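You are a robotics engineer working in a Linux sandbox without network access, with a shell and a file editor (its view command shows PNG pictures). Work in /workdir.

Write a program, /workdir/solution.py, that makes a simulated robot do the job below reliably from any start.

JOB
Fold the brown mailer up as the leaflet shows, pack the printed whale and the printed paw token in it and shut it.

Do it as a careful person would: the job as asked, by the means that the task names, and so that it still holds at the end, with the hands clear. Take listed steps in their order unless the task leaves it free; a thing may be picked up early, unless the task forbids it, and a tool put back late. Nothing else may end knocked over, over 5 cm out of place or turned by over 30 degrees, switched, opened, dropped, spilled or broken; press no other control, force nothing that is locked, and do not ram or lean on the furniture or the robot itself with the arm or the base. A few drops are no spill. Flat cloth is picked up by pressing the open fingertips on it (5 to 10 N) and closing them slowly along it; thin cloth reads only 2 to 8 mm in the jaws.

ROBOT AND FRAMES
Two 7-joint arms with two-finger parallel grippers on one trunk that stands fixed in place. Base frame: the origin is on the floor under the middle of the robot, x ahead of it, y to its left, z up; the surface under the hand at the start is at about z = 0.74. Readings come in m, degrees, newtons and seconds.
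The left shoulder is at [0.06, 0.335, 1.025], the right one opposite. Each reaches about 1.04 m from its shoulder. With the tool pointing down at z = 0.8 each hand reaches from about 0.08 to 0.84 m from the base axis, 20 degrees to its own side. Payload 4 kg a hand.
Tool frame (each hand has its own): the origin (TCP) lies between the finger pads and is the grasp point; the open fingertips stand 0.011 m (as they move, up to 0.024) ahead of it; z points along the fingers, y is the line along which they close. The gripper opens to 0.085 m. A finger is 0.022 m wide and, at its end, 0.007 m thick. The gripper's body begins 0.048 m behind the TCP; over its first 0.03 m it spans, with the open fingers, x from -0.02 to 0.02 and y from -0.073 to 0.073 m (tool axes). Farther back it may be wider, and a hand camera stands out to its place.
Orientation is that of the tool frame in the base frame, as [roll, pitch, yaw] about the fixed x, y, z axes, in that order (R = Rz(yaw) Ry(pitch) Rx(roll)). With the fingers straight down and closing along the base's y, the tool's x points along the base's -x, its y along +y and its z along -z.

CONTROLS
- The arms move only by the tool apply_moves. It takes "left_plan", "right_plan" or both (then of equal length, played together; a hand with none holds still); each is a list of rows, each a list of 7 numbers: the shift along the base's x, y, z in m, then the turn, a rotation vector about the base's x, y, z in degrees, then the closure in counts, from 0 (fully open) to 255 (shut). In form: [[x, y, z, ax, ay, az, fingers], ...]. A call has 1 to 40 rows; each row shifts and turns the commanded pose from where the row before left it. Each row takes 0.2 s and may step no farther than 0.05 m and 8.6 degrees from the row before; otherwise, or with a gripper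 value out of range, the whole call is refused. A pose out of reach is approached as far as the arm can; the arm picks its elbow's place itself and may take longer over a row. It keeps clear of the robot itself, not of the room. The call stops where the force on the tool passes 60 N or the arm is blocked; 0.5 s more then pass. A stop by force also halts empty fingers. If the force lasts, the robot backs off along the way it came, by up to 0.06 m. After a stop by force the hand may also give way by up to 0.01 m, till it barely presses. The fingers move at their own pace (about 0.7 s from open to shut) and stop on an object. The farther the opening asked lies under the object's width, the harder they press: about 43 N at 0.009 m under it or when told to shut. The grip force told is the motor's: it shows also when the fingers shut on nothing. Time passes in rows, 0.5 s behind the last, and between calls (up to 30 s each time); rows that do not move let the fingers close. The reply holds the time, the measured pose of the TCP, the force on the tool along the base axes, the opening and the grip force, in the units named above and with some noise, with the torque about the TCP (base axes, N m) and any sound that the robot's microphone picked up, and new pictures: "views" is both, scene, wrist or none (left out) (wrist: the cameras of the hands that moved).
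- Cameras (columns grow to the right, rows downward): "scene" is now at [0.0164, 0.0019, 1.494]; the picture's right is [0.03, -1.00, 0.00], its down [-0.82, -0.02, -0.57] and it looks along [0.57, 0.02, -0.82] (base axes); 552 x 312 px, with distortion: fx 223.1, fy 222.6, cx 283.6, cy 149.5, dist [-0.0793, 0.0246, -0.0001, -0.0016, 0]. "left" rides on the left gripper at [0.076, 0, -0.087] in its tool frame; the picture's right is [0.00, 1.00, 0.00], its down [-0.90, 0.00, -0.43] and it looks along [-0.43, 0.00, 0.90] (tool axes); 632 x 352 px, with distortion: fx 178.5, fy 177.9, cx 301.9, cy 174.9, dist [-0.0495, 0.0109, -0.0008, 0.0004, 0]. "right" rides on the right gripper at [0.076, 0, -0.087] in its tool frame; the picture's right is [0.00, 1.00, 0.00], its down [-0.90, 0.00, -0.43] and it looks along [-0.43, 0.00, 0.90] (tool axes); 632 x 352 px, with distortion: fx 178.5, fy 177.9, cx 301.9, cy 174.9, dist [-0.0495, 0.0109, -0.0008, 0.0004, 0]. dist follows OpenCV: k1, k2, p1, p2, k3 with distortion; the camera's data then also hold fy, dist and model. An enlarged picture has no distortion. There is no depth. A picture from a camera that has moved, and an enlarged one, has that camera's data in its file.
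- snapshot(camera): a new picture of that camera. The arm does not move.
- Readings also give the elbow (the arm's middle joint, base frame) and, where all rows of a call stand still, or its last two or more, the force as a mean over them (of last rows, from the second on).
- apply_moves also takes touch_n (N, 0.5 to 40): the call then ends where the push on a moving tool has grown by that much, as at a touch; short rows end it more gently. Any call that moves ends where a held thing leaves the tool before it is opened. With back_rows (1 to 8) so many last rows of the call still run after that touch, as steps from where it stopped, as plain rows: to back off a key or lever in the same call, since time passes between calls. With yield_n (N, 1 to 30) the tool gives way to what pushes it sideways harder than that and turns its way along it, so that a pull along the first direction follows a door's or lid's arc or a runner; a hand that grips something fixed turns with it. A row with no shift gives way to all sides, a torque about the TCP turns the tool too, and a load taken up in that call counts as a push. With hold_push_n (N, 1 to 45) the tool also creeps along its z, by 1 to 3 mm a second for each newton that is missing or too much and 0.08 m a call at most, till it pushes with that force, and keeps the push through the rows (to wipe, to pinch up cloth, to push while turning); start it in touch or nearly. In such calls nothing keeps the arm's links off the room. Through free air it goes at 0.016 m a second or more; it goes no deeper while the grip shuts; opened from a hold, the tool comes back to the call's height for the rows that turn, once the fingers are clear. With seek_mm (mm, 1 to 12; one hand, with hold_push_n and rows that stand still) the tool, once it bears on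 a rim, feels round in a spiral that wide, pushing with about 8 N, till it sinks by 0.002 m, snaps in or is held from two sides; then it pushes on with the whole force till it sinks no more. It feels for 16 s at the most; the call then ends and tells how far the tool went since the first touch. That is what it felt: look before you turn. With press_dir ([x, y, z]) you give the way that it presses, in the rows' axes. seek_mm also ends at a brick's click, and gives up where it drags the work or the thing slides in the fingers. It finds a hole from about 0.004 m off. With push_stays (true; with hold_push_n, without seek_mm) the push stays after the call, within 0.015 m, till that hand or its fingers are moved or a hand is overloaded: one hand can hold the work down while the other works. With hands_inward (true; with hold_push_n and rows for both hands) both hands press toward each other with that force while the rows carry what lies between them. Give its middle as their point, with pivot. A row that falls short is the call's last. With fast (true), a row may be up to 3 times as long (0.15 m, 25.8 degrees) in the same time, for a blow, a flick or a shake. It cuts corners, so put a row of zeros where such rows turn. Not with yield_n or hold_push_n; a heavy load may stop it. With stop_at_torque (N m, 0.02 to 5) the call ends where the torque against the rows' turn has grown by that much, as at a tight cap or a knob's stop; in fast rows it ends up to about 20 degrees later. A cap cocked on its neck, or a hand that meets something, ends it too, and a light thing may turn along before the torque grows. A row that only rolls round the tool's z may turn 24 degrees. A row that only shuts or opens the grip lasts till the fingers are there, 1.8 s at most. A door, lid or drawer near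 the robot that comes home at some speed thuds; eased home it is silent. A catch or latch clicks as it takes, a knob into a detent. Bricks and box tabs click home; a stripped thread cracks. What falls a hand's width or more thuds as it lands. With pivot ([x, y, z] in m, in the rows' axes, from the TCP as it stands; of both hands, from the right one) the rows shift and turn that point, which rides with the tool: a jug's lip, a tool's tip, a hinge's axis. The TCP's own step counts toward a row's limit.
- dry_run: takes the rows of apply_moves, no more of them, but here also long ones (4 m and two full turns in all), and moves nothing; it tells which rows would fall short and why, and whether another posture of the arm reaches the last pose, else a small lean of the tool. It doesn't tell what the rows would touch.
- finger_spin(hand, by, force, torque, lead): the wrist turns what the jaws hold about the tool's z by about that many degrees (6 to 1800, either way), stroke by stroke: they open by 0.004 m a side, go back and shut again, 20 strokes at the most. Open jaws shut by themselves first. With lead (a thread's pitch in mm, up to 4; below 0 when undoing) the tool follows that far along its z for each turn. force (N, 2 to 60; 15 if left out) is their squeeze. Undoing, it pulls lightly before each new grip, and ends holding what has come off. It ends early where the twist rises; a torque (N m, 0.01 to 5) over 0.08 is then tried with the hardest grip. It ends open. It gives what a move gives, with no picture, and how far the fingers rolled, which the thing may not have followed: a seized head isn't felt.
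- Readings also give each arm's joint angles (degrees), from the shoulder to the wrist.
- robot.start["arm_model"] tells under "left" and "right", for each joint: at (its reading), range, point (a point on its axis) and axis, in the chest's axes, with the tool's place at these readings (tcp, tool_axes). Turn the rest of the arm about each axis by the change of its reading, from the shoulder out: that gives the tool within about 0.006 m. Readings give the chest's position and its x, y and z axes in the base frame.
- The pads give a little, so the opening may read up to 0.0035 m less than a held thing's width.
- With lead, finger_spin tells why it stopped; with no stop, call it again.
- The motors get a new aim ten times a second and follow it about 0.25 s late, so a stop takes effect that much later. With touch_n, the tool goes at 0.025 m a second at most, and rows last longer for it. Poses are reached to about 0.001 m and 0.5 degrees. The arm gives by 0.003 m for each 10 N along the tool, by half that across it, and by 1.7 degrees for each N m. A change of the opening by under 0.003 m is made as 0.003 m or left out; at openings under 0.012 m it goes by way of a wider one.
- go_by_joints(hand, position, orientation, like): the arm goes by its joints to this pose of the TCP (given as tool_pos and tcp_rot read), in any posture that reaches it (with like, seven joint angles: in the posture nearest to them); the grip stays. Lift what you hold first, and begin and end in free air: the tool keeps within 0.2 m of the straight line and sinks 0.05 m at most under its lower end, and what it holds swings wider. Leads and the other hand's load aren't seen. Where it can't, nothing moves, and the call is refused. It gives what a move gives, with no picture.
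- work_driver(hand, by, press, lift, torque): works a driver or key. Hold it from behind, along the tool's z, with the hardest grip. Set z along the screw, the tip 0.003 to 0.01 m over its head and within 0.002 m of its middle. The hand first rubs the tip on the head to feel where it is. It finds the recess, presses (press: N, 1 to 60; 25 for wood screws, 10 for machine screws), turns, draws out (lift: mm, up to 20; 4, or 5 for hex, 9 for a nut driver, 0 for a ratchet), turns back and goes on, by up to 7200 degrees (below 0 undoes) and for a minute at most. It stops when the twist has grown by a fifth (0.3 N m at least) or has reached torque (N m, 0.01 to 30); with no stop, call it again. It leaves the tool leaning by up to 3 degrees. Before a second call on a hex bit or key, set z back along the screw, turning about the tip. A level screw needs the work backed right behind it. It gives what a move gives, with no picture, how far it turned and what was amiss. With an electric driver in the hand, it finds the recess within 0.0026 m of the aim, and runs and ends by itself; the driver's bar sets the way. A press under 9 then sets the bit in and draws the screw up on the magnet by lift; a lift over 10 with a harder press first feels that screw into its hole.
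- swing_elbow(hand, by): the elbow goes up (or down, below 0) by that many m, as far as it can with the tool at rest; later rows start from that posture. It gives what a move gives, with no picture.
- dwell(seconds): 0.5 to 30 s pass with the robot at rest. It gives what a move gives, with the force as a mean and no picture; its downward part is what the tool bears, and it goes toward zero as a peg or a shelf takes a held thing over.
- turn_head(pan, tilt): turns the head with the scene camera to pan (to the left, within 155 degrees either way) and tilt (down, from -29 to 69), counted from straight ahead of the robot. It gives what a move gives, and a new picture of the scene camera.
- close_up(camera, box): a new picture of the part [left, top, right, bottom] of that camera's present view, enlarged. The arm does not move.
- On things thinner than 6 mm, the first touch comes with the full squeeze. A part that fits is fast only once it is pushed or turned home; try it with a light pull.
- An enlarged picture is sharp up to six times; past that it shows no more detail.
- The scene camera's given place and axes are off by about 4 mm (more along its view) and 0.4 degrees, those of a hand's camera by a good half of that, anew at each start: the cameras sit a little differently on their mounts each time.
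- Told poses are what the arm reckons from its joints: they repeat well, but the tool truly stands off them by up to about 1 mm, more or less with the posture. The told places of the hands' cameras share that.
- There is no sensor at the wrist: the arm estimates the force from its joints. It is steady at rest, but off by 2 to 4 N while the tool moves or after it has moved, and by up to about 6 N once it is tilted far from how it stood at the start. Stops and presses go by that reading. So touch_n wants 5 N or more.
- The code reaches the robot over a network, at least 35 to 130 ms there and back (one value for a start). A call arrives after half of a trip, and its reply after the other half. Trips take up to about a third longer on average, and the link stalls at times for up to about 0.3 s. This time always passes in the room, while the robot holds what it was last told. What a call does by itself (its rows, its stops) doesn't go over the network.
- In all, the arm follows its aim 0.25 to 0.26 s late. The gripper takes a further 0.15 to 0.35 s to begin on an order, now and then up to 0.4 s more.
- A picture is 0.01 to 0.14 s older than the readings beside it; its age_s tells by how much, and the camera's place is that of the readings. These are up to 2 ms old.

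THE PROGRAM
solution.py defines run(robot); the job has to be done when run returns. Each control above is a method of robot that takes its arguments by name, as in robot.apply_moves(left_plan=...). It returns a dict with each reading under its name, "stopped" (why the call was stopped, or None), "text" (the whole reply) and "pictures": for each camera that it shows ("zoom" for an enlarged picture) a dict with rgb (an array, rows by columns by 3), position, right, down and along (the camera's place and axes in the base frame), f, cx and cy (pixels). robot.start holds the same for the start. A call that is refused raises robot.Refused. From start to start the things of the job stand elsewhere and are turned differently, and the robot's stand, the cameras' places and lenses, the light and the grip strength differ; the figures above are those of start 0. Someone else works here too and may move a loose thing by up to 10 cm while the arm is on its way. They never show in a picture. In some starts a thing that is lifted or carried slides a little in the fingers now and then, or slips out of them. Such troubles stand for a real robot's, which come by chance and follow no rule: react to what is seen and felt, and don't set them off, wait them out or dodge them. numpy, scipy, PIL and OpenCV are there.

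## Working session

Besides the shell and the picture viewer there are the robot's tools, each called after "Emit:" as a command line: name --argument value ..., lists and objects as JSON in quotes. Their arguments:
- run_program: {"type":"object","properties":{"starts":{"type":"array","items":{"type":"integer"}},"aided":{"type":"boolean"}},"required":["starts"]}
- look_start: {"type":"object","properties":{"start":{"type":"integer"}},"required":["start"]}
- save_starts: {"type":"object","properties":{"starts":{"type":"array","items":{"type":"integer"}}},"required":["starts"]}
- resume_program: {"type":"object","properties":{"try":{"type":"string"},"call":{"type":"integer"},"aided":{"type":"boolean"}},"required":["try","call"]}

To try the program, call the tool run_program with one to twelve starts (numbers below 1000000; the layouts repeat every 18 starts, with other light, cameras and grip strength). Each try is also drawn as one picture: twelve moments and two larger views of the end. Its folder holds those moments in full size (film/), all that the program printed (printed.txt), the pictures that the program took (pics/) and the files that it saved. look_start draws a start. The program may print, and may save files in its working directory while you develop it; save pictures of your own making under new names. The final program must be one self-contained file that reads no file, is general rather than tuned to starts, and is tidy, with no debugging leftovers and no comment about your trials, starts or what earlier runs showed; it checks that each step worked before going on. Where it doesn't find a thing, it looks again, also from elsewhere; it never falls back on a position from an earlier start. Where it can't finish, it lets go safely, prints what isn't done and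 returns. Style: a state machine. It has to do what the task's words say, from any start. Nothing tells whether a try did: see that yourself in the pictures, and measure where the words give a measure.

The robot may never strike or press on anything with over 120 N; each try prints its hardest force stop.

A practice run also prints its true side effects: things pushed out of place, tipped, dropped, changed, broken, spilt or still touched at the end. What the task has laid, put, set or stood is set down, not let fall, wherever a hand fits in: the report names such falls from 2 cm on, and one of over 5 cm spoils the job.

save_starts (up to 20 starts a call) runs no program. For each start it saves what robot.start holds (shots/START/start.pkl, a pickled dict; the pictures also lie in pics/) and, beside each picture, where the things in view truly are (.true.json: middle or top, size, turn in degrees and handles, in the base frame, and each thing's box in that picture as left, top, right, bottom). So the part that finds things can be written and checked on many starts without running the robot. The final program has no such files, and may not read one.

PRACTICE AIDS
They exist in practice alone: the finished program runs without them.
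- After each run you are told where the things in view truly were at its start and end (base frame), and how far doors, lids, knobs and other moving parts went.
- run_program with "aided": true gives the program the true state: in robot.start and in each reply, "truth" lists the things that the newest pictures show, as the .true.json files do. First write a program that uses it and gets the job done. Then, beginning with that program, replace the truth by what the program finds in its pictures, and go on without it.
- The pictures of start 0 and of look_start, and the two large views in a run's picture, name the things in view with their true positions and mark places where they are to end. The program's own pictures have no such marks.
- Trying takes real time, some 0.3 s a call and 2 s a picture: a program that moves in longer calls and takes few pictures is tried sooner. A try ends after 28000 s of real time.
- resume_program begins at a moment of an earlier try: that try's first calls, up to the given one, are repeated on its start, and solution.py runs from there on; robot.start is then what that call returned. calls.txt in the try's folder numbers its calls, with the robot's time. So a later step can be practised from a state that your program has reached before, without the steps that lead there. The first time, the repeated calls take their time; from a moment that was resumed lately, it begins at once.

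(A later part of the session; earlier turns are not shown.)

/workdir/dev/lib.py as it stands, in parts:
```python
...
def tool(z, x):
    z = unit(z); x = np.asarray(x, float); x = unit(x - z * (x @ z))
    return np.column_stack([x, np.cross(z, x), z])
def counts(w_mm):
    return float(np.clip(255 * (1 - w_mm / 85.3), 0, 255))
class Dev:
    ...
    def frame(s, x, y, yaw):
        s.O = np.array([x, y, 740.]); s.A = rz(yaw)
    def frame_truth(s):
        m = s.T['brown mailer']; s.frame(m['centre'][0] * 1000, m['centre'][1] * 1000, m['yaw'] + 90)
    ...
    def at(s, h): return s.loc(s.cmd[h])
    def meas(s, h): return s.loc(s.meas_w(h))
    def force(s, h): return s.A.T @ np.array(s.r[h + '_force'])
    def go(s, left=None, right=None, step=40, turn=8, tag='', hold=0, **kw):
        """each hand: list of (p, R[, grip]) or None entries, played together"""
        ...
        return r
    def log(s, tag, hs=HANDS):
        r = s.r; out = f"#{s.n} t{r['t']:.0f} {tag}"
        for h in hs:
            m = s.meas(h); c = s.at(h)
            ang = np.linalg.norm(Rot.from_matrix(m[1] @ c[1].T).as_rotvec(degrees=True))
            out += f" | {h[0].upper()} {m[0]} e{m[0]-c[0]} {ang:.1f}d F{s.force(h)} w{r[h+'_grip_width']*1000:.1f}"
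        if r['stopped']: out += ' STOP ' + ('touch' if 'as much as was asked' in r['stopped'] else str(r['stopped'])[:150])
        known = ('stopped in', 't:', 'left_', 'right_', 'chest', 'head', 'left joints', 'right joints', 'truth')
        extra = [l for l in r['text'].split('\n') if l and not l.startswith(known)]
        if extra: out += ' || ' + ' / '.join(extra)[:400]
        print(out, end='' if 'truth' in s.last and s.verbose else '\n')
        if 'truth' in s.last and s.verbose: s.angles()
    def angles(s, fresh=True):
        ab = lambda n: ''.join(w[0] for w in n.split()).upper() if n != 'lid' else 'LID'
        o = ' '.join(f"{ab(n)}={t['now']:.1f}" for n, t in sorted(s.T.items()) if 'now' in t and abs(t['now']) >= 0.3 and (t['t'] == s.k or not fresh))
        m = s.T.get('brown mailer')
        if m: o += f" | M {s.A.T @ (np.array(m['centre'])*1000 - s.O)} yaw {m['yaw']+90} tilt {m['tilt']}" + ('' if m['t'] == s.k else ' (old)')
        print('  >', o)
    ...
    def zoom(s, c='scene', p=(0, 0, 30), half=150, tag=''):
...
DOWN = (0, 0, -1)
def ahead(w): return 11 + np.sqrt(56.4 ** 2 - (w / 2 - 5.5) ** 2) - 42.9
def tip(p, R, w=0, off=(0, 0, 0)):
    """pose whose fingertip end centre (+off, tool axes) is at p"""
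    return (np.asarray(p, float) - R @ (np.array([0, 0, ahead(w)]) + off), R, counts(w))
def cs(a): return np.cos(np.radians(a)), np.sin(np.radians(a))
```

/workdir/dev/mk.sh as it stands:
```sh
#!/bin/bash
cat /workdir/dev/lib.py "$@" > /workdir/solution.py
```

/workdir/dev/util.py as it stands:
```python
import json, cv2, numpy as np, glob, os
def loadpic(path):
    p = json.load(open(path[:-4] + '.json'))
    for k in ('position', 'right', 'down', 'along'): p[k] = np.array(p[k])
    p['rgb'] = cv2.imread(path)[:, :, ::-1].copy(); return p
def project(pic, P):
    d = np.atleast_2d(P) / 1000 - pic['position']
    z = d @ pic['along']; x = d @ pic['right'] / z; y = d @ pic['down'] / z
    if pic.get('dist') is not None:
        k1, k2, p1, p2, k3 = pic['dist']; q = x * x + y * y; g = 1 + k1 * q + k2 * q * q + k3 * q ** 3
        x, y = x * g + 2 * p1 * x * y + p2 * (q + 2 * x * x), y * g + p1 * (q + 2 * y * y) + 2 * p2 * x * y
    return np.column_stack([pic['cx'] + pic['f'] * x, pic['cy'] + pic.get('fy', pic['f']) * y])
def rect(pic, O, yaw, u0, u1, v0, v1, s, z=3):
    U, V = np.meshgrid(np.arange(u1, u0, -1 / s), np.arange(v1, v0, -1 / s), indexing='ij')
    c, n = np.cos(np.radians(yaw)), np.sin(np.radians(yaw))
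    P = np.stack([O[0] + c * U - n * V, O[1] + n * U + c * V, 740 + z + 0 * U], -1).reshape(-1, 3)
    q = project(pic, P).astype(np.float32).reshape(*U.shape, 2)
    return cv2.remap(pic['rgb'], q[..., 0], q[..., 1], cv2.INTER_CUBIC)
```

Emit:
run_program --starts '[0]' --aided true

```text
start 0: the program ran to its end; ended at 41 s after 21 calls; force stops 0; side effects: order box is still touched; picture: runs/008_start0/film.png
truly, at the start (base frame, m): brown mailer middle [0.54, -0.032, 0.741], turned -79.0 degrees; printed whale middle [0.546, 0.302, 0.748], turned 154.0 degrees; brown mailer inside top [0.544, -0.031, 0.743], turned -79.0 degrees; printed paw token middle [0.565, -0.351, 0.748], turned -108.0 degrees; brown mailer left inner wall middle [0.506, 0.142, 0.741], turned to -0.0 degrees (shut 90.0, open 0.0); brown mailer right front ear middle [0.484, -0.146, 0.741], turned to -0.0 degrees (shut 90.0, open 0.0); brown mailer right inner wall middle [0.575, -0.206, 0.741], turned to -0.0 degrees (shut 90.0, open 0.0); brown mailer right wall top middle [0.569, -0.175, 0.741], turned to -0.0 degrees (shut 90.0, open 0.0); brown mailer left wall top middle [0.512, 0.111, 0.741], turned to -0.0 degrees (shut 90.0, open 0.0); brown mailer left front ear middle [0.445, 0.052, 0.741], turned to -0.0 degrees (shut 90.0, open 0.0); brown mailer right outer wall middle [0.562, -0.143, 0.741], turned to -0.0 degrees (shut 90.0, open 0.0); brown mailer left outer wall middle [0.518, 0.079, 0.741], turned to -0.0 degrees (shut 90.0, open 0.0); brown mailer left back ear middle [0.596, 0.082, 0.741], turned to 0.0 degrees (shut 90.0, open 0.0); brown mailer right back ear middle [0.635, -0.116, 0.741], turned to 0.0 degrees (shut 90.0, open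 0.0); brown mailer front wall middle [0.464, -0.047, 0.741], turned to 0.0 degrees (shut 90.0, open 0.0); shipping box middle [0.688, -0.338, 0.77], turned 87.0 degrees
truly, at the end (base frame, m): brown mailer middle [0.541, -0.032, 0.741], turned -79.0 degrees; printed whale middle [0.546, 0.302, 0.748], turned 154.0 degrees; brown mailer inside top [0.545, -0.032, 0.743], turned -79.0 degrees; printed paw token middle [0.565, -0.351, 0.748], turned -108.0 degrees; brown mailer left outer wall middle [0.519, 0.078, 0.742], turned to 0.0 degrees (shut 90.0, open 0.0); brown mailer front wall middle [0.464, -0.048, 0.741], turned to 0.0 degrees (shut 90.0, open 0.0); brown mailer right front ear middle [0.485, -0.147, 0.742], turned to 0.0 degrees (shut 90.0, open 0.0); brown mailer left wall top middle [0.512, 0.111, 0.742], turned to -0.0 degrees (shut 90.0, open 0.0); brown mailer left back ear middle [0.597, 0.082, 0.742], turned to 0.0 degrees (shut 90.0, open 0.0); brown mailer left front ear middle [0.446, 0.052, 0.742], turned to 0.0 degrees (shut 90.0, open 0.0); brown mailer back wall middle [0.618, -0.017, 0.741], turned to 0.0 degrees (shut 90.0, open 0.0); brown mailer right outer wall middle [0.563, -0.143, 0.742], turned to -0.0 degrees (shut 90.0, open 0.0); brown mailer left inner wall middle [0.506, 0.142, 0.742], turned to -0.0 degrees (shut 90.0, open 0.0); brown mailer right wall top middle [0.569, -0.175, 0.742], turned to -0.0 degrees (shut 90.0, open 0.0); brown mailer right inner wall middle [0.575, -0.207, 0.742], turned to -0.0 degrees (shut 90.0, open 0.0); brown mailer left lid wing middle [0.675, 0.089, 0.742], turned to 0.0 degrees (shut 90.0, open 0.0)
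truly, parts that move: brown mailer left inner wall turns from 90 (shut) to 0 (open) degrees: -0 at the start, -0 to -0 on the way, -0 at the end; brown mailer right front ear turns from 90 (shut) to 0 (open) degrees: -0 at the start, -0 to -0 on the way, 0 at the end; brown mailer right inner wall turns from 90 (shut) to 0 (open) degrees: -0 at the start, -0 to -0 on the way, -0 at the end; brown mailer right wall top turns from 90 (shut) to 0 (open) degrees: -0 at the start, -0 to -0 on the way, -0 at the end; brown mailer left wall top turns from 90 (shut) to 0 (open) degrees: -0 at the start, -0 to -0 on the way, -0 at the end; brown mailer left front ear turns from 90 (shut) to 0 (open) degrees: -0 at the start, -0 to -0 on the way, 0 at the end; brown mailer right outer wall turns from 90 (shut) to 0 (open) degrees: -0 at the start, -0 to -0 on the way, -0 at the end; brown mailer left outer wall turns from 90 (shut) to 0 (open) degrees: -0 at the start, -0 to -0 on the way, 0 at the end
#1 t4 over | L [  1.3  66.8 131.3] e[ 1.3  0.4 -0.1] 0.3d F[1.9 2.3 1.1] w70.6 | R [-73.7 -44.8 135.4] e[-0.2  0.2  0.5] 0.1d F[0.5 1.1 1.2] w85.3
#2 t5 low | L [ 0.1 66.  26.3] e[ 0.1 -0.4 -1.1] 0.3d F[0.1 2.6 1.5] w70.6 | R [-72.2 -45.5  20.8] e[-0.7 -0.5 -0.1] 0.1d F[-0.4  2.2 -1.4] w85.3
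#3 t8 touch card | L [ 0.7 66.3 23.1] e[0. 0. 0.] 0.0d F[1.6 2.5 1.9] w70.6 STOP touch
#4 t10 hold | L [ 1.1 65.8 22. ] e[0. 0. 0.] 0.0d F[-0.1  7.4 24.9] w72.4
#5 zoom scene   >  | M [0. 0. 1.] yaw 11.0 tilt 0
#6 t12 in | R [-65.4 -45.8  14.4] e[-3.9 -0.8 -0. ] 0.5d F[-7.2  1.1  1.6] w85.3  >  | M [0. 0. 1.] yaw 11.0 tilt 0
#7 t15 20 | R [-58.3 -45.9  34.7] e[-0.4 -0.9  0.3] 0.1d F[ 0.5  0.1 -0.4] w85.3  >  | M [ 1.  -0.2  1. ] yaw 11.0 tilt 0
#8 t16 32 | R [-53.6 -45.6  46. ] e[-1.  -0.6  0.6] 0.1d F[ 0.3  1.2 -1.3] w85.3  >  | M [ 1.  -0.2  1. ] yaw 11.0 tilt 0
#9 t17 45 | R [-45.3 -45.4  55.8] e[-0.9 -0.4 -0. ] 0.1d F[-0.8  0.9  0.8] w85.3  >  | M [ 1.  -0.2  1. ] yaw 11.0 tilt 0
#10 zoom right   >  | M [ 1.  -0.2  1. ] yaw 11.0 tilt 0
#11 t18 off | R [-74.5 -46.1  55.2] e[-1.  -1.1  0.3] 0.1d F[0.8 1.2 1.4] w85.3  >  | M [ 1.  -0.2  1. ] yaw 11.0 tilt 0
#12 t23 wait | R [-74.4 -46.1  55.2] e[-0.9 -1.1  0.3] 0.1d F[0.7 1.2 1.4] w85.3  >  | M [ 1.  -0.2  1. ] yaw 11.0 tilt 0
#13 t24 down | R [-74.5 -46.5  18.2] e[-1.1 -1.5  0.3] 0.1d F[-1.2  1.   1.7] w85.3  >  | M [ 1.  -0.2  1. ] yaw 11.0 tilt 0
#14 t26 push -100 | R [-59.3 -46.1  22.8] e[-0.8 -1.1 -0.1] 0.1d F[0.1 1.2 0.7] w85.3  >  | M [ 1.  -0.2  1. ] yaw 11.0 tilt 0
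#15 t28 push -85 | R [-44.7 -45.9  32.6] e[-1.2 -0.9 -0.3] 0.1d F[-0.1  1.7 -0.6] w85.3  >  | M [ 1.  -0.2  1. ] yaw 11.0 tilt 0
#16 t30 push -70 | R [-30. -46.  40.] e[-1.5 -1.   0.1] 0.1d F[-0.9  2.  -0.3] w85.3  >  | M [ 1.  -0.2  1. ] yaw 11.0 tilt 0
#17 t32 push -60 | R [-19.6 -45.5  39.4] e[-1.1 -0.5 -0.5] 0.1d F[-0.6  2.9  2.1] w85.3  >  | M [ 1.  -0.2  1. ] yaw 11.0 tilt 0
#18 t34 push -50.5 | R [-10.6 -45.9  39.5] e[-1.6 -0.9 -0.4] 0.1d F[-0.5  1.1  0.5] w85.3  >  | M [ 1.  -0.2  1. ] yaw 11.0 tilt 0
#19 t36 off | R [-69.7 -46.2  40.3] e[-1.2 -1.2  0.4] 0.1d F[0.8 1.4 0.7] w85.3  >  | M [ 1.  -0.2  1. ] yaw 11.0 tilt 0
#20 t40 wait | R [-69.6 -46.1  40.2] e[-1.1 -1.1  0.3] 0.1d F[0.9 1.4 0.7] w85.3  >  | M [ 1.  -0.2  1. ] yaw 11.0 tilt 0
#21 zoom scene   >  | M [ 1.  -0.2  1. ] yaw 11.0 tilt 0
```

```bash
cd /workdir; cat >> dev/lib.py <<'EOF'
import io, contextlib
def quiet(): return contextlib.redirect_stdout(io.StringIO())
EOF
cat > dev/e6.py <<'EOF'
def run(robot):
    d = Dev(robot); d.frame(540.8,-32,11); d.verbose=False
    d.grip['left']=counts(70)
    def trial(tilt,push,z0,radial,angs):
        c,s=cs(tilt); R=tool((s,0,-c),(0,1,0)); sg=np.sign(R[0,1]); off=np.array((0,-42.6*sg,0))
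        P=lambda u,zz: tip((u,-45,zz+7*s),R,85,off)
        e=-107.5+(d.A.T@(np.array(d.T['brown mailer']['centre'])*1000-d.O))[0]
        with quiet():
            d.go(right=P(e-8,20)); d.go(right=P(e-6,5),hold=2)
            d.go(right=[P(e-3,z0),P(e+push,z0)],step=1.5)
        print('trial',tilt,push,z0,radial)
        for a in angs:
            c2,s2=cs(a)
            with quiet(): d.go(right=P(e+58.5-(58.5-push)*c2,z0+(58.5-push*radial)*s2),step=1.5)
            p,Rm=d.meas('right'); t=p+Rm@(off+(0,0,ahead(85)))-(e+58.5,0,1.5)
            fw=d.T['front wall']['now']; c3,s3=cs(fw); f=d.force('right')
            print(f"{a}:{fw:.1f} r{-t[0]*c3+t[2]*s3:.1f} n{t[0]*s3+t[2]*c3:.1f} F{f[0]:.0f},{f[2]:.0f}",end=' | ')
            if a>8 and fw<2: break
        with quiet(): d.go(right=P(e-8,20+a/2),hold=2)
        print('after',d.T['front wall']['now'])
    A=(0,1,2,3,4,6,8,11,14,17,20,24,28,32,36,40,45)
    trial(5,3.5,-.5,0,A)
    trial(5,3.5,-.5,1,A)
    trial(3,2,-.5,1,A)
    trial(3,6,-.5,1,A)
EOF
dev/mk.sh dev/e6.py
```

```text
(no output)
```

Emit:
resume_program --try "008_start0" --call 5 --aided true

```text
start 0: the program ran to its end; ended at 73 s after 58 calls; force stops 0; side effects: order box is still touched; picture: runs/009_start0/film.png
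truly, at the start (base frame, m): brown mailer middle [0.54, -0.032, 0.741], turned -79.0 degrees; printed whale middle [0.546, 0.302, 0.748], turned 154.0 degrees; brown mailer inside top [0.544, -0.031, 0.743], turned -79.0 degrees; printed paw token middle [0.565, -0.351, 0.748], turned -108.0 degrees; brown mailer left inner wall middle [0.506, 0.142, 0.741], turned to -0.0 degrees (shut 90.0, open 0.0); brown mailer right front ear middle [0.484, -0.146, 0.741], turned to -0.0 degrees (shut 90.0, open 0.0); brown mailer right inner wall middle [0.575, -0.206, 0.741], turned to -0.0 degrees (shut 90.0, open 0.0); brown mailer right wall top middle [0.569, -0.175, 0.741], turned to -0.0 degrees (shut 90.0, open 0.0); brown mailer left wall top middle [0.512, 0.111, 0.741], turned to -0.0 degrees (shut 90.0, open 0.0); brown mailer left front ear middle [0.445, 0.052, 0.741], turned to -0.0 degrees (shut 90.0, open 0.0); brown mailer right outer wall middle [0.562, -0.143, 0.741], turned to -0.0 degrees (shut 90.0, open 0.0); brown mailer left outer wall middle [0.518, 0.079, 0.741], turned to -0.0 degrees (shut 90.0, open 0.0); brown mailer left back ear middle [0.596, 0.082, 0.741], turned to 0.0 degrees (shut 90.0, open 0.0); brown mailer right back ear middle [0.635, -0.116, 0.741], turned to 0.0 degrees (shut 90.0, open 0.0); brown mailer front wall middle [0.464, -0.047, 0.741], turned to 0.0 degrees (shut 90.0, open 0.0); shipping box middle [0.688, -0.338, 0.77], turned 87.0 degrees
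truly, at the end (base frame, m): brown mailer middle [0.546, -0.031, 0.741], turned -77.0 degrees; printed whale middle [0.546, 0.302, 0.748], turned 154.0 degrees; brown mailer inside top [0.549, -0.03, 0.743], turned -77.0 degrees; printed paw token middle [0.565, -0.351, 0.748], turned -108.0 degrees; brown mailer left outer wall middle [0.519, 0.078, 0.742], turned to 0.0 degrees (shut 90.0, open 0.0); brown mailer front wall middle [0.47, -0.05, 0.742], turned to 0.0 degrees (shut 90.0, open 0.0); brown mailer right front ear middle [0.494, -0.148, 0.742], turned to 0.0 degrees (shut 90.0, open 0.0); brown mailer left wall top middle [0.512, 0.11, 0.742], turned to -0.0 degrees (shut 90.0, open 0.0); brown mailer left front ear middle [0.447, 0.049, 0.742], turned to 0.0 degrees (shut 90.0, open 0.0); brown mailer left back ear middle [0.597, 0.085, 0.742], turned to 0.0 degrees (shut 90.0, open 0.0); brown mailer back wall middle [0.622, -0.013, 0.741], turned to -0.0 degrees (shut 90.0, open 0.0); brown mailer right outer wall middle [0.572, -0.141, 0.742], turned to 0.0 degrees (shut 90.0, open 0.0); brown mailer left inner wall middle [0.504, 0.142, 0.742], turned to -0.0 degrees (shut 90.0, open 0.0); brown mailer right wall top middle [0.58, -0.173, 0.742], turned to 0.0 degrees (shut 90.0, open 0.0); brown mailer left lid wing middle [0.675, 0.096, 0.742], turned to 0.0 degrees (shut 90.0, open 0.0); brown mailer right inner wall middle [0.587, -0.204, 0.742], turned to -0.0 degrees (shut 90.0, open 0.0)
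truly, parts that move: brown mailer left inner wall turns from 90 (shut) to 0 (open) degrees: -0 at the start, -0 to -0 on the way, -0 at the end; brown mailer right front ear turns from 90 (shut) to 0 (open) degrees: -0 at the start, -0 to -0 on the way, 0 at the end; brown mailer right inner wall turns from 90 (shut) to 0 (open) degrees: -0 at the start, -0 to -0 on the way, -0 at the end; brown mailer right wall top turns from 90 (shut) to 0 (open) degrees: -0 at the start, -0 to -0 on the way, 0 at the end; brown mailer left wall top turns from 90 (shut) to 0 (open) degrees: -0 at the start, -0 to -0 on the way, -0 at the end; brown mailer left front ear turns from 90 (shut) to 0 (open) degrees: -0 at the start, -0 to -0 on the way, 0 at the end; brown mailer right outer wall turns from 90 (shut) to 0 (open) degrees: -0 at the start, -0 to -0 on the way, 0 at the end; brown mailer left outer wall turns from 90 (shut) to 0 (open) degrees: -0 at the start, -0 to -0 on the way, 0 at the end
trial 5 3.5 -0.5 0
0:-0.0 r58.2 n-1.1 F-6,5 | 1:0.0 r58.2 n-1.1 F-6,4 | 2:0.0 r58.1 n-1.2 F-6,2 | 3:0.6 r57.5 n-1.1 F-6,1 | 4:2.0 r57.5 n-1.2 F-6,0 | 6:3.2 r57.5 n-1.1 F-5,-0 | 8:5.3 r57.2 n-0.8 F-6,-1 | 11:7.5 r57.0 n-0.9 F-5,-1 | 14:10.1 r56.7 n-0.5 F-5,-3 | 17:0.0 r51.8 n14.8 F-1,-0 | after 0.0
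trial 5 3.5 -0.5 1
0:-0.0 r58.7 n-1.1 F-8,5 | 1:0.0 r58.5 n-1.1 F-7,2 | 2:0.0 r58.5 n-1.0 F-7,2 | 3:0.4 r58.0 n-1.1 F-6,0 | 4:1.9 r58.1 n-1.0 F-5,-0 | 6:3.1 r57.8 n-1.1 F-5,-1 | 8:4.9 r57.5 n-1.0 F-6,-0 | 11:7.7 r57.2 n-0.9 F-4,-2 | 14:10.4 r57.3 n-0.6 F-4,-2 | 17:11.9 r56.6 n-0.3 F-5,-2 | 20:0.0 r50.7 n17.5 F-1,1 | after 0.0
trial 3 2 -0.5 1
0:0.0 r58.2 n-1.3 F-6,4 | 1:0.0 r58.1 n-1.3 F-6,3 | 2:0.0 r58.1 n-1.2 F-6,1 | 3:0.8 r57.9 n-1.2 F-5,0 | 4:2.1 r57.9 n-1.2 F-4,-1 | 6:3.9 r57.8 n-1.1 F-4,-1 | 8:5.3 r57.8 n-1.2 F-4,-2 | 11:7.7 r57.6 n-0.2 F-2,-3 | 14:0.1 r54.2 n11.4 F2,-1 | after 0.1
trial 3 6 -0.5 1
0:0.0 r57.3 n-1.3 F-9,3 | 1:0.0 r56.8 n-1.2 F-8,2 | 2:0.3 r56.4 n-1.2 F-7,0 | 3:0.6 r55.9 n-1.3 F-7,-0 | 4:1.8 r55.7 n-1.0 F-7,-1 | 6:3.2 r55.8 n-0.9 F-5,-1 | 8:4.2 r55.5 n-0.9 F-6,-1 | 11:7.5 r55.4 n-0.9 F-6,-2 | 14:8.9 r55.3 n-0.6 F-7,-2 | 17:11.6 r55.3 n-0.4 F-7,-3 | 20:14.5 r54.9 n-0.1 F-7,-3 | 24:0.0 r48.2 n19.3 F0,0 | after 0.0
```

```bash
cd /workdir; cat > dev/e7.py <<'EOF'
def run(robot):
    d = Dev(robot); d.frame_truth(); d.verbose=False
    HL = tool((0,-0.5,-0.87), (0,-1,0))
    d.go(left=tip((20,-15,120),HL,0), right=tip((-125,-25,120),tool(DOWN,(-1,0,0))), tag='over')
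    d.go(left=tip((20,-15,14),HL,0), tag='low', hold=2)
    d.go(left=tip((20,-15,-5),HL,0), step=1, touch_n=6, tag='touch card')
    d.go(left=(None,None), hold=8, hold_push_n=35, press_dir=[0,0,-1], push_stays=True, tag='hold')
    d.zoom('scene',(-40,0,20),150)
    def trial(face,tilt,push,z0,angs):
        c,s=cs(tilt); z=(s,0,-c)
        if face=='side': R=tool(z,(-1,0,0)); w=0; off=np.array((-11,0,0))
        P=lambda u,zz: tip((u,-25,zz+22*max(s,0)),R,w,off)
        e=-107.5+(d.A.T@(np.array(d.T['brown mailer']['centre'])*1000-d.O))[0]
        with quiet():
            d.go(right=P(e-8,20)); d.go(right=P(e-6,5),hold=2)
            d.go(right=[P(e-3,z0),P(e+push,z0)],step=1.5)
        print('trial',face,tilt,push,z0)
        for a in angs:
            c2,s2=cs(a)
            with quiet(): d.go(right=P(e+58.5-(58.5-push)*c2,z0+(58.5-push*.5)*s2),step=1.5)
            p,Rm=d.meas('right'); t=p+Rm@(off+(0,0,ahead(w)))-(e+58.5,0,1.5)
            fw=d.T['front wall']['now']; c3,s3=cs(fw); f=d.force('right')
            print(f"{a}:{fw:.1f} r{-t[0]*c3+t[2]*s3:.1f} n{t[0]*s3+t[2]*c3:.1f} F{f[0]:.0f},{f[2]:.1f}",end=' | ')
            if a>8 and fw<2: break
        with quiet(): d.go(right=P(e-8,20+a/2),hold=2)
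        d.angles()
        return d.T['front wall']['now']>3
    A=(0,4,8,14,20,26,32,38,45)
    trial('side',0,8,-.5,A) or trial('side',0,13,-.5,A)
    d.zoom('scene',(-40,0,20),150)
EOF
dev/mk.sh dev/e7.py
```

```text
(no output)
```

Emit:
run_program --starts '[0]' --aided true

```text
start 0: the program ran to its end; ended at 35 s after 23 calls; force stops 0; side effects: order box is still touched; picture: runs/010_start0/film.png
truly, at the start (base frame, m): brown mailer middle [0.54, -0.032, 0.741], turned -79.0 degrees; printed whale middle [0.546, 0.302, 0.748], turned 154.0 degrees; brown mailer inside top [0.544, -0.031, 0.743], turned -79.0 degrees; printed paw token middle [0.565, -0.351, 0.748], turned -108.0 degrees; brown mailer left inner wall middle [0.506, 0.142, 0.741], turned to -0.0 degrees (shut 90.0, open 0.0); brown mailer right front ear middle [0.484, -0.146, 0.741], turned to -0.0 degrees (shut 90.0, open 0.0); brown mailer right inner wall middle [0.575, -0.206, 0.741], turned to -0.0 degrees (shut 90.0, open 0.0); brown mailer right wall top middle [0.569, -0.175, 0.741], turned to -0.0 degrees (shut 90.0, open 0.0); brown mailer left wall top middle [0.512, 0.111, 0.741], turned to -0.0 degrees (shut 90.0, open 0.0); brown mailer left front ear middle [0.445, 0.052, 0.741], turned to -0.0 degrees (shut 90.0, open 0.0); brown mailer right outer wall middle [0.562, -0.143, 0.741], turned to -0.0 degrees (shut 90.0, open 0.0); brown mailer left outer wall middle [0.518, 0.079, 0.741], turned to -0.0 degrees (shut 90.0, open 0.0); brown mailer left back ear middle [0.596, 0.082, 0.741], turned to 0.0 degrees (shut 90.0, open 0.0); brown mailer right back ear middle [0.635, -0.116, 0.741], turned to 0.0 degrees (shut 90.0, open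 0.0); brown mailer front wall middle [0.464, -0.047, 0.741], turned to 0.0 degrees (shut 90.0, open 0.0); shipping box middle [0.688, -0.338, 0.77], turned 87.0 degrees
truly, at the end (base frame, m): brown mailer middle [0.55, -0.033, 0.741], turned -79.0 degrees; printed whale middle [0.546, 0.302, 0.748], turned 154.0 degrees; brown mailer inside top [0.554, -0.032, 0.743], turned -79.0 degrees; printed paw token middle [0.565, -0.351, 0.748], turned -108.0 degrees; brown mailer back wall middle [0.627, -0.017, 0.742], turned to 0.0 degrees (shut 90.0, open 0.0); brown mailer front wall middle [0.473, -0.048, 0.741], turned to -0.0 degrees (shut 90.0, open 0.0); brown mailer right front ear middle [0.494, -0.147, 0.742], turned to 0.0 degrees (shut 90.0, open 0.0); brown mailer right outer wall middle [0.572, -0.143, 0.742], turned to 0.0 degrees (shut 90.0, open 0.0); brown mailer right back ear middle [0.645, -0.117, 0.742], turned to 0.1 degrees (shut 90.0, open 0.0); brown mailer left outer wall middle [0.528, 0.078, 0.742], turned to 0.0 degrees (shut 90.0, open 0.0); brown mailer left back ear middle [0.606, 0.082, 0.742], turned to 0.1 degrees (shut 90.0, open 0.0); brown mailer lid middle [0.702, -0.002, 0.742], turned to -0.0 degrees (shut 90.0, open 0.0); brown mailer left front ear middle [0.455, 0.052, 0.742], turned to 0.0 degrees (shut 90.0, open 0.0); brown mailer right wall top middle [0.578, -0.176, 0.742], turned to -0.0 degrees (shut 90.0, open 0.0); brown mailer left wall top middle [0.521, 0.111, 0.742], turned to 0.0 degrees (shut 90.0, open 0.0); brown mailer left lid wing middle [0.684, 0.089, 0.742], turned to 0.0 degrees (shut 90.0, open 0.0)
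truly, parts that move: brown mailer left inner wall turns from 90 (shut) to 0 (open) degrees: -0 at the start, -0 to -0 on the way, -0 at the end; brown mailer right front ear turns from 90 (shut) to 0 (open) degrees: -0 at the start, -0 to -0 on the way, 0 at the end; brown mailer right inner wall turns from 90 (shut) to 0 (open) degrees: -0 at the start, -0 to -0 on the way, -0 at the end; brown mailer right wall top turns from 90 (shut) to 0 (open) degrees: -0 at the start, -0 to -0 on the way, -0 at the end; brown mailer left wall top turns from 90 (shut) to 0 (open) degrees: -0 at the start, -0 to -0 on the way, 0 at the end; brown mailer left front ear turns from 90 (shut) to 0 (open) degrees: -0 at the start, -0 to -0 on the way, 0 at the end; brown mailer right outer wall turns from 90 (shut) to 0 (open) degrees: -0 at the start, -0 to -0 on the way, 0 at the end; brown mailer left outer wall turns from 90 (shut) to 0 (open) degrees: -0 at the start, -0 to 0.1 on the way, 0 at the end
#1 t3 over | L [ 20.3  -3.6 140.5] e[ 0.3 -0.7 -0.5] 0.3d F[1.8 2.3 0.9] w0.0 | R [-124.6  -24.9  144.9] e[0.4 0.1 0.7] 0.1d F[0.1 0.9 1. ] w0.0
#2 t5 low | L [19.9 -3.  34.3] e[-0.1 -0.1 -0.7] 0.1d F[0.4 2.4 1.9] w0.0
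#3 t8 touch card | L [20.3 -2.6 30.1] e[0. 0. 0.] 0.0d F[1.8 2.7 1.6] w0.0 STOP touch
#4 t10 hold | L [20.5 -3.2 29.4] e[0. 0. 0.] 0.0d F[-6.5 12.5 35. ] w0.0
#5 zoom scene   >  | M [ 1.  -0.2  1. ] yaw 11.0 tilt 0
trial side 0 8 -0.5
0:-0.0 r56.3 n-0.9 F-9,3.3 | 4:2.1 r55.8 n-1.1 F-6,0.7 | 8:5.8 r55.7 n-0.8 F-5,0.0 | 14:0.2 r49.5 n12.3 F1,0.2 |   >  | M [ 4.7 -1.9  1. ] yaw 11.0 tilt 0
trial side 0 13 -0.5
0:-0.0 r54.9 n-1.8 F-12,2.8 | 4:1.4 r55.0 n-1.8 F-12,-1.9 | 8:5.2 r54.8 n-1.4 F-11,-2.3 | 14:10.4 r54.0 n-0.8 F-10,-2.2 | 20:-0.0 r42.1 n18.2 F3,1.9 |   >  | M [ 9.6 -2.9  1. ] yaw 11.0 tilt 0
#23 zoom scene   >  | M [ 9.6 -2.9  1. ] yaw 11.0 tilt 0
```

```bash
cd /workdir; cat > dev/e8.py <<'EOF'
def run(robot):
    d = Dev(robot); d.frame_truth(); d.verbose=False
    HL = tool((0,-0.6,-0.8), (0,-1,0))
    c,s=cs(5); R=tool((s,0,-c),(0,-1,0)); sg=np.sign(R[0,1]); w=50; off=np.array((0,-w/2*sg,0))
    P=lambda u,zz: tip((u,-25,zz+7*s),R,w,off)
    d.go(left=tip((-15,-5,120),HL,0), right=tip((-125,-125,120),tool(DOWN,(-1,0,0))), tag='over')
    d.go(left=tip((-15,-5,16),HL,0), tag='low', hold=2)
    d.go(right=tip((-125,-125,120),tool(DOWN,(0,1,0))))
    d.go(right=tip((-125,-125,120),tool(DOWN,(1,0,0))))
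    d.go(right=[tip((-125,-125,120),R),P(-120,40)], tag='turn')
    d.go(left=tip((-15,-5,-5),HL,0), step=1, touch_n=6, tag='touch card')
    d.go(left=(None,None), hold=8, hold_push_n=40, press_dir=[0,0,-1], push_stays=True, tag='hold')
    d.zoom('scene',(-40,0,20),150)
    def trial(push,z0,angs):
        e=-107.5+(d.A.T@(np.array(d.T['brown mailer']['centre'])*1000-d.O))[0]
        with quiet():
            d.go(right=P(e-8,20)); d.go(right=P(e-6,5),hold=2)
            d.go(right=[P(e-3,z0),P(e+push,z0)],step=1.5)
        d.log('in')
        for a in angs:
            c2,s2=cs(a)
            with quiet(): d.go(right=P(e+58.5-(58.5-push)*c2,z0+(58.5-push*.5)*s2),step=1.5)
            p,Rm=d.meas('right'); t=p+Rm@(off+(0,0,ahead(w)))-(e+58.5,0,1.5)
            fw=d.T['front wall']['now']; c3,s3=cs(fw); f=d.force('right')
            print(f"{a}:{fw:.1f} Fr{-f[0]*c3+f[2]*s3:.1f} Fn{-f[0]*s3-f[2]*c3:.1f}",end=' | ')
            if a>8 and fw<2: break
        d.log('end')
        with quiet(): d.go(right=P(e-8,20+a/2),hold=2)
        d.angles()
        return d.T['front wall']['now']>3
    A=(0,4,8,14,20,26,32,38,45,52,60)
    trial(10,-.5,A) or trial(14,-.5,A)
    d.zoom('scene',(-40,0,20),150)
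EOF
dev/mk.sh dev/e8.py
```

```text
(no output)
```

Emit:
run_program --starts '[0]' --aided true

```text
start 0: the program ran to its end; ended at 44 s after 25 calls; force stops 0; side effects: order box is still touched; picture: runs/011_start0/film.png
truly, at the start (base frame, m): brown mailer middle [0.54, -0.032, 0.741], turned -79.0 degrees; printed whale middle [0.546, 0.302, 0.748], turned 154.0 degrees; brown mailer inside top [0.544, -0.031, 0.743], turned -79.0 degrees; printed paw token middle [0.565, -0.351, 0.748], turned -108.0 degrees; brown mailer left inner wall middle [0.506, 0.142, 0.741], turned to -0.0 degrees (shut 90.0, open 0.0); brown mailer right front ear middle [0.484, -0.146, 0.741], turned to -0.0 degrees (shut 90.0, open 0.0); brown mailer right inner wall middle [0.575, -0.206, 0.741], turned to -0.0 degrees (shut 90.0, open 0.0); brown mailer right wall top middle [0.569, -0.175, 0.741], turned to -0.0 degrees (shut 90.0, open 0.0); brown mailer left wall top middle [0.512, 0.111, 0.741], turned to -0.0 degrees (shut 90.0, open 0.0); brown mailer left front ear middle [0.445, 0.052, 0.741], turned to -0.0 degrees (shut 90.0, open 0.0); brown mailer right outer wall middle [0.562, -0.143, 0.741], turned to -0.0 degrees (shut 90.0, open 0.0); brown mailer left outer wall middle [0.518, 0.079, 0.741], turned to -0.0 degrees (shut 90.0, open 0.0); brown mailer left back ear middle [0.596, 0.082, 0.741], turned to 0.0 degrees (shut 90.0, open 0.0); brown mailer right back ear middle [0.635, -0.116, 0.741], turned to 0.0 degrees (shut 90.0, open 0.0); brown mailer front wall middle [0.464, -0.047, 0.741], turned to 0.0 degrees (shut 90.0, open 0.0); shipping box middle [0.688, -0.338, 0.77], turned 87.0 degrees
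truly, at the end (base frame, m): brown mailer middle [0.541, -0.033, 0.741], turned -79.0 degrees; printed whale middle [0.546, 0.302, 0.748], turned 154.0 degrees; brown mailer inside top [0.545, -0.032, 0.743], turned -79.0 degrees; printed paw token middle [0.565, -0.351, 0.748], turned -108.0 degrees; brown mailer front wall middle [0.464, -0.048, 0.741], turned to 0.0 degrees (shut 90.0, open 0.0); brown mailer right front ear middle [0.485, -0.147, 0.742], turned to 0.0 degrees (shut 90.0, open 0.0); brown mailer back wall middle [0.618, -0.017, 0.741], turned to 0.0 degrees (shut 90.0, open 0.0); brown mailer left outer wall middle [0.519, 0.078, 0.741], turned to 0.0 degrees (shut 90.0, open 0.0); brown mailer left front ear middle [0.446, 0.052, 0.742], turned to 0.0 degrees (shut 90.0, open 0.0); brown mailer right outer wall middle [0.563, -0.143, 0.741], turned to 0.0 degrees (shut 90.0, open 0.0); brown mailer left back ear middle [0.597, 0.082, 0.742], turned to 0.0 degrees (shut 90.0, open 0.0); brown mailer left wall top middle [0.513, 0.11, 0.742], turned to -0.0 degrees (shut 90.0, open 0.0); brown mailer right back ear middle [0.636, -0.117, 0.742], turned to 0.0 degrees (shut 90.0, open 0.0); brown mailer right wall top middle [0.569, -0.176, 0.742], turned to -0.0 degrees (shut 90.0, open 0.0); brown mailer left inner wall middle [0.507, 0.142, 0.742], turned to -0.0 degrees (shut 90.0, open 0.0); brown mailer lid middle [0.694, -0.002, 0.741], turned to -0.0 degrees (shut 90.0, open 0.0)
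truly, parts that move: brown mailer left inner wall turns from 90 (shut) to 0 (open) degrees: -0 at the start, -0 to -0 on the way, -0 at the end; brown mailer right front ear turns from 90 (shut) to 0 (open) degrees: -0 at the start, -0 to -0 on the way, 0 at the end; brown mailer right inner wall turns from 90 (shut) to 0 (open) degrees: -0 at the start, -0 to -0 on the way, -0 at the end; brown mailer right wall top turns from 90 (shut) to 0 (open) degrees: -0 at the start, -0 to -0 on the way, -0 at the end; brown mailer left wall top turns from 90 (shut) to 0 (open) degrees: -0 at the start, -0 to -0 on the way, -0 at the end; brown mailer left front ear turns from 90 (shut) to 0 (open) degrees: -0 at the start, -0 to -0 on the way, 0 at the end; brown mailer right outer wall turns from 90 (shut) to 0 (open) degrees: -0 at the start, -0 to -0 on the way, 0 at the end; brown mailer left outer wall turns from 90 (shut) to 0 (open) degrees: -0 at the start, -0 to -0 on the way, 0 at the end
#1 t3 over | L [-14.4   9.4 139.1] e[ 0.6 -0.1 -0.3] 0.4d F[2.1 2.  0.8] w0.0 | R [-125.5 -124.7  144.5] e[-0.5  0.3  0.3] 0.2d F[-0.1  0.9  1.1] w0.0
#2 t5 low | L [-14.9   9.4  35.4] e[ 0.1 -0.1  0. ] 0.2d F[0.7 2.6 2. ] w0.0
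#3 t8  | R [-124.9 -125.3  145.1] e[ 0.1 -0.3  0.9] 0.3d F[1. 1. 0.] w0.0
#4 t11  | R [-125.1 -125.2  144.7] e[-0.1 -0.2  0.5] 0.1d F[-0.8 -0.1  0.9] w0.0
#5 t15 turn | R [-97.4 -24.2  63.7] e[-0.5  0.8 -0. ] 0.4d F[ 1.4 -1.3  1.1] w50.0
#6 t17 touch card | L [-14.6   9.5  29.7] e[0. 0. 0.] 0.0d F[-0.3  3.8  1.9] w0.0 STOP touch
#7 t20 hold | L [-14.7   9.9  28.7] e[0. 0. 0.] 0.0d F[-7.3 14.3 40.3] w0.0
#8 zoom scene   >  | M [ 1.  -0.2  1. ] yaw 11.0 tilt 0
#11 t25 in | L [-14.6   9.7  28.7] e[ 0.1 -0.2  0. ] 0.1d F[-7.3 13.7 40. ] w0.0 | R [-75.2 -24.   26.1] e[-1.7  1.   2.9] 0.3d F[-2.2  0.   4.3] w50.4
0:0.0 Fr2.5 Fn-4.5 | 4:0.0 Fr0.4 Fn0.2 | 8:0.0 Fr0.5 Fn0.2 | 14:0.0 Fr-0.6 Fn0.5 | #15 t30 end | L [-14.5   9.6  28.7] e[ 0.1 -0.3  0. ] 0.1d F[-6.8 13.7 39.8] w0.0 | R [-73.3 -24.2  37.2] e[-1.3  0.8  1. ] 0.1d F[ 0.6 -0.3 -0.5] w50.0
  >  | M [ 1.  -0.2  1. ] yaw 11.0 tilt 0
#19 t37 in | L [-14.4   9.4  28.7] e[ 0.3 -0.5  0. ] 0.1d F[-6.8 13.  39.7] w0.0 | R [-71.4 -24.1  25.6] e[-2.   0.9  2.4] 0.4d F[-2.1  1.3  5.8] w50.4
0:0.0 Fr2.0 Fn-5.9 | 4:0.0 Fr-0.3 Fn-0.8 | 8:0.0 Fr0.2 Fn-0.4 | 14:0.0 Fr-0.9 Fn0.6 | #23 t42 end | L [-14.3   9.3  28.7] e[ 0.4 -0.6  0. ] 0.1d F[-6.9 12.9 39.8] w0.0 | R [-69.7 -24.6  35.7] e[-1.5  0.4  0. ] 0.1d F[ 0.9  1.5 -0.6] w50.0
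  >  | M [ 0.8 -1.2  1. ] yaw 11.0 tilt 0
#25 zoom scene   >  | M [ 0.8 -1.2  1. ] yaw 11.0 tilt 0
```

```bash
cd /workdir; python3 - <<'EOF'
import sys; sys.path.insert(0,'dev')
from util import *
out=[]
for i in range(18):
    p=loadpic(f'shots/{i}/pics/000_scene.png')
    im=rect(p,(0,0),0,250,1050,-700,700,0.19,z=0)[:,:,::-1].copy()
    for x in (300,400,800,900): im[int((1050-x)*.19),::3]=(0,255,255)
    cv2.putText(im,str(i),(3,14),0,.5,(0,255,0)); out.append(im)
g=np.vstack([np.hstack(out[r*6:r*6+6]) for r in range(3)])
cv2.imwrite('tmp/a.png',g)
EOF
```

```text
(no output)
```

View /workdir/tmp/a.png

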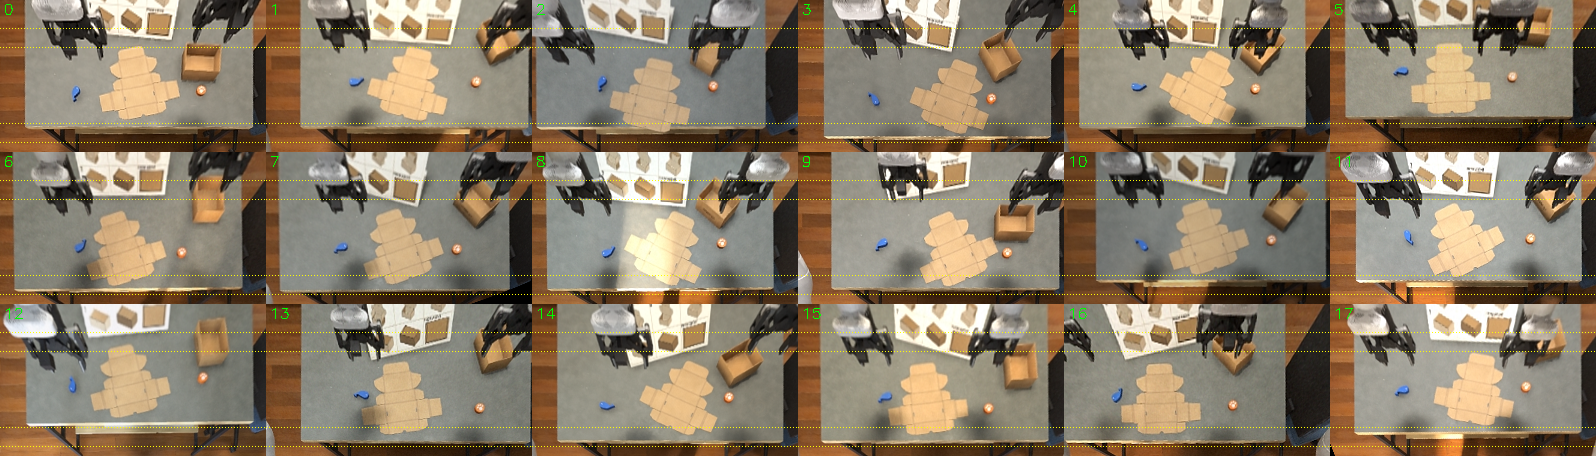

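```bash
cd /workdir; cat > dev/e9.py <<'EOF'
def run(robot):
    d = Dev(robot); d.frame_truth(); d.verbose=False
    V = tool(DOWN,(-1,0,0))
    d.go(left=tip((10,0,100),V,85), right=tip((-125,-225,200),V), tag='over')
    d.go(left=tip((10,0,10),V,85), tag='low', hold=1)
    d.go(left=tip((10,0,-5),V,85), step=1, touch_n=6, tag='touch card')
    d.go(left=(d.at('left')[0]-(0,0,3),None), hold=1, tag='press')
    p=d.at('left')
    d.frame(431,-20,0); d.verbose=True
    d.go(left=p, step=10, turn=2, hold=1, tag='slide', views='scene')
    d.go(left=tip((10,0,40),V,85))
    d.frame_truth()
    HL = tool((0,-0.6,-0.8), (0,-1,0))
    d.go(left=tip((0,40,60),HL,0), tag='over',hold=2)
    d.go(left=tip((0,40,14),HL,0))
    d.go(left=tip((0,40,-5),HL,0), step=1, touch_n=6, tag='touch card')
    d.go(left=(None,None), hold=8, hold_push_n=30, press_dir=[0,0,-1], push_stays=True, tag='hold')
    phi=50; c,s=cs(phi); R=tool((c,0,-s),(0,0,-1)); R=tool((c,0,-s),(0,1,0)); up=np.array((s,0,c)); zf=R[:,2]
    def P(th,back=0):
        c2,s2=cs(th); e=np.array((-c2,0,s2)); n=np.array((s2,0,c2)); H=np.array((-49,-35,1.5))
        q = H+58.5*e-1.5*n+16*zf if th<phi else H+42.5*e-1.5*n
        return tip(q-7*up-(back,0,0),R,0)
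    d.go(right=tip((-150,-35,100),R),tag='turn')
    d.go(right=[P(-3,30),P(-3)],tag='under',step=15)
    d.zoom('scene',(-40,0,20),150)
    last=-3
    for th in (10,20,30,45,60,90,120):
        d.go(right=[P(a) for a in np.linspace(last,th,int((th-last)/6)+2)[1:]],tag=f'to {th}',hold=2)
        if th>=20:
            last=max(-3,th-55)
            d.go(right=[P(a) for a in np.linspace(th,last,8)[1:]],tag=f'  back',hold=2)
        else: last=th
    d.go(right=(None,None),hold=30,tag='wait')
    d.zoom('scene',(-40,0,20),150)
EOF
sed -i 's/    def log(s, tag, hs=HANDS):/    def log(s, tag, hs=HANDS):\n        if not tag and not s.r["stopped"] and "short" not in s.r["text"]: return/' dev/lib.py
dev/mk.sh dev/e9.py
```

```text
(no output)
```

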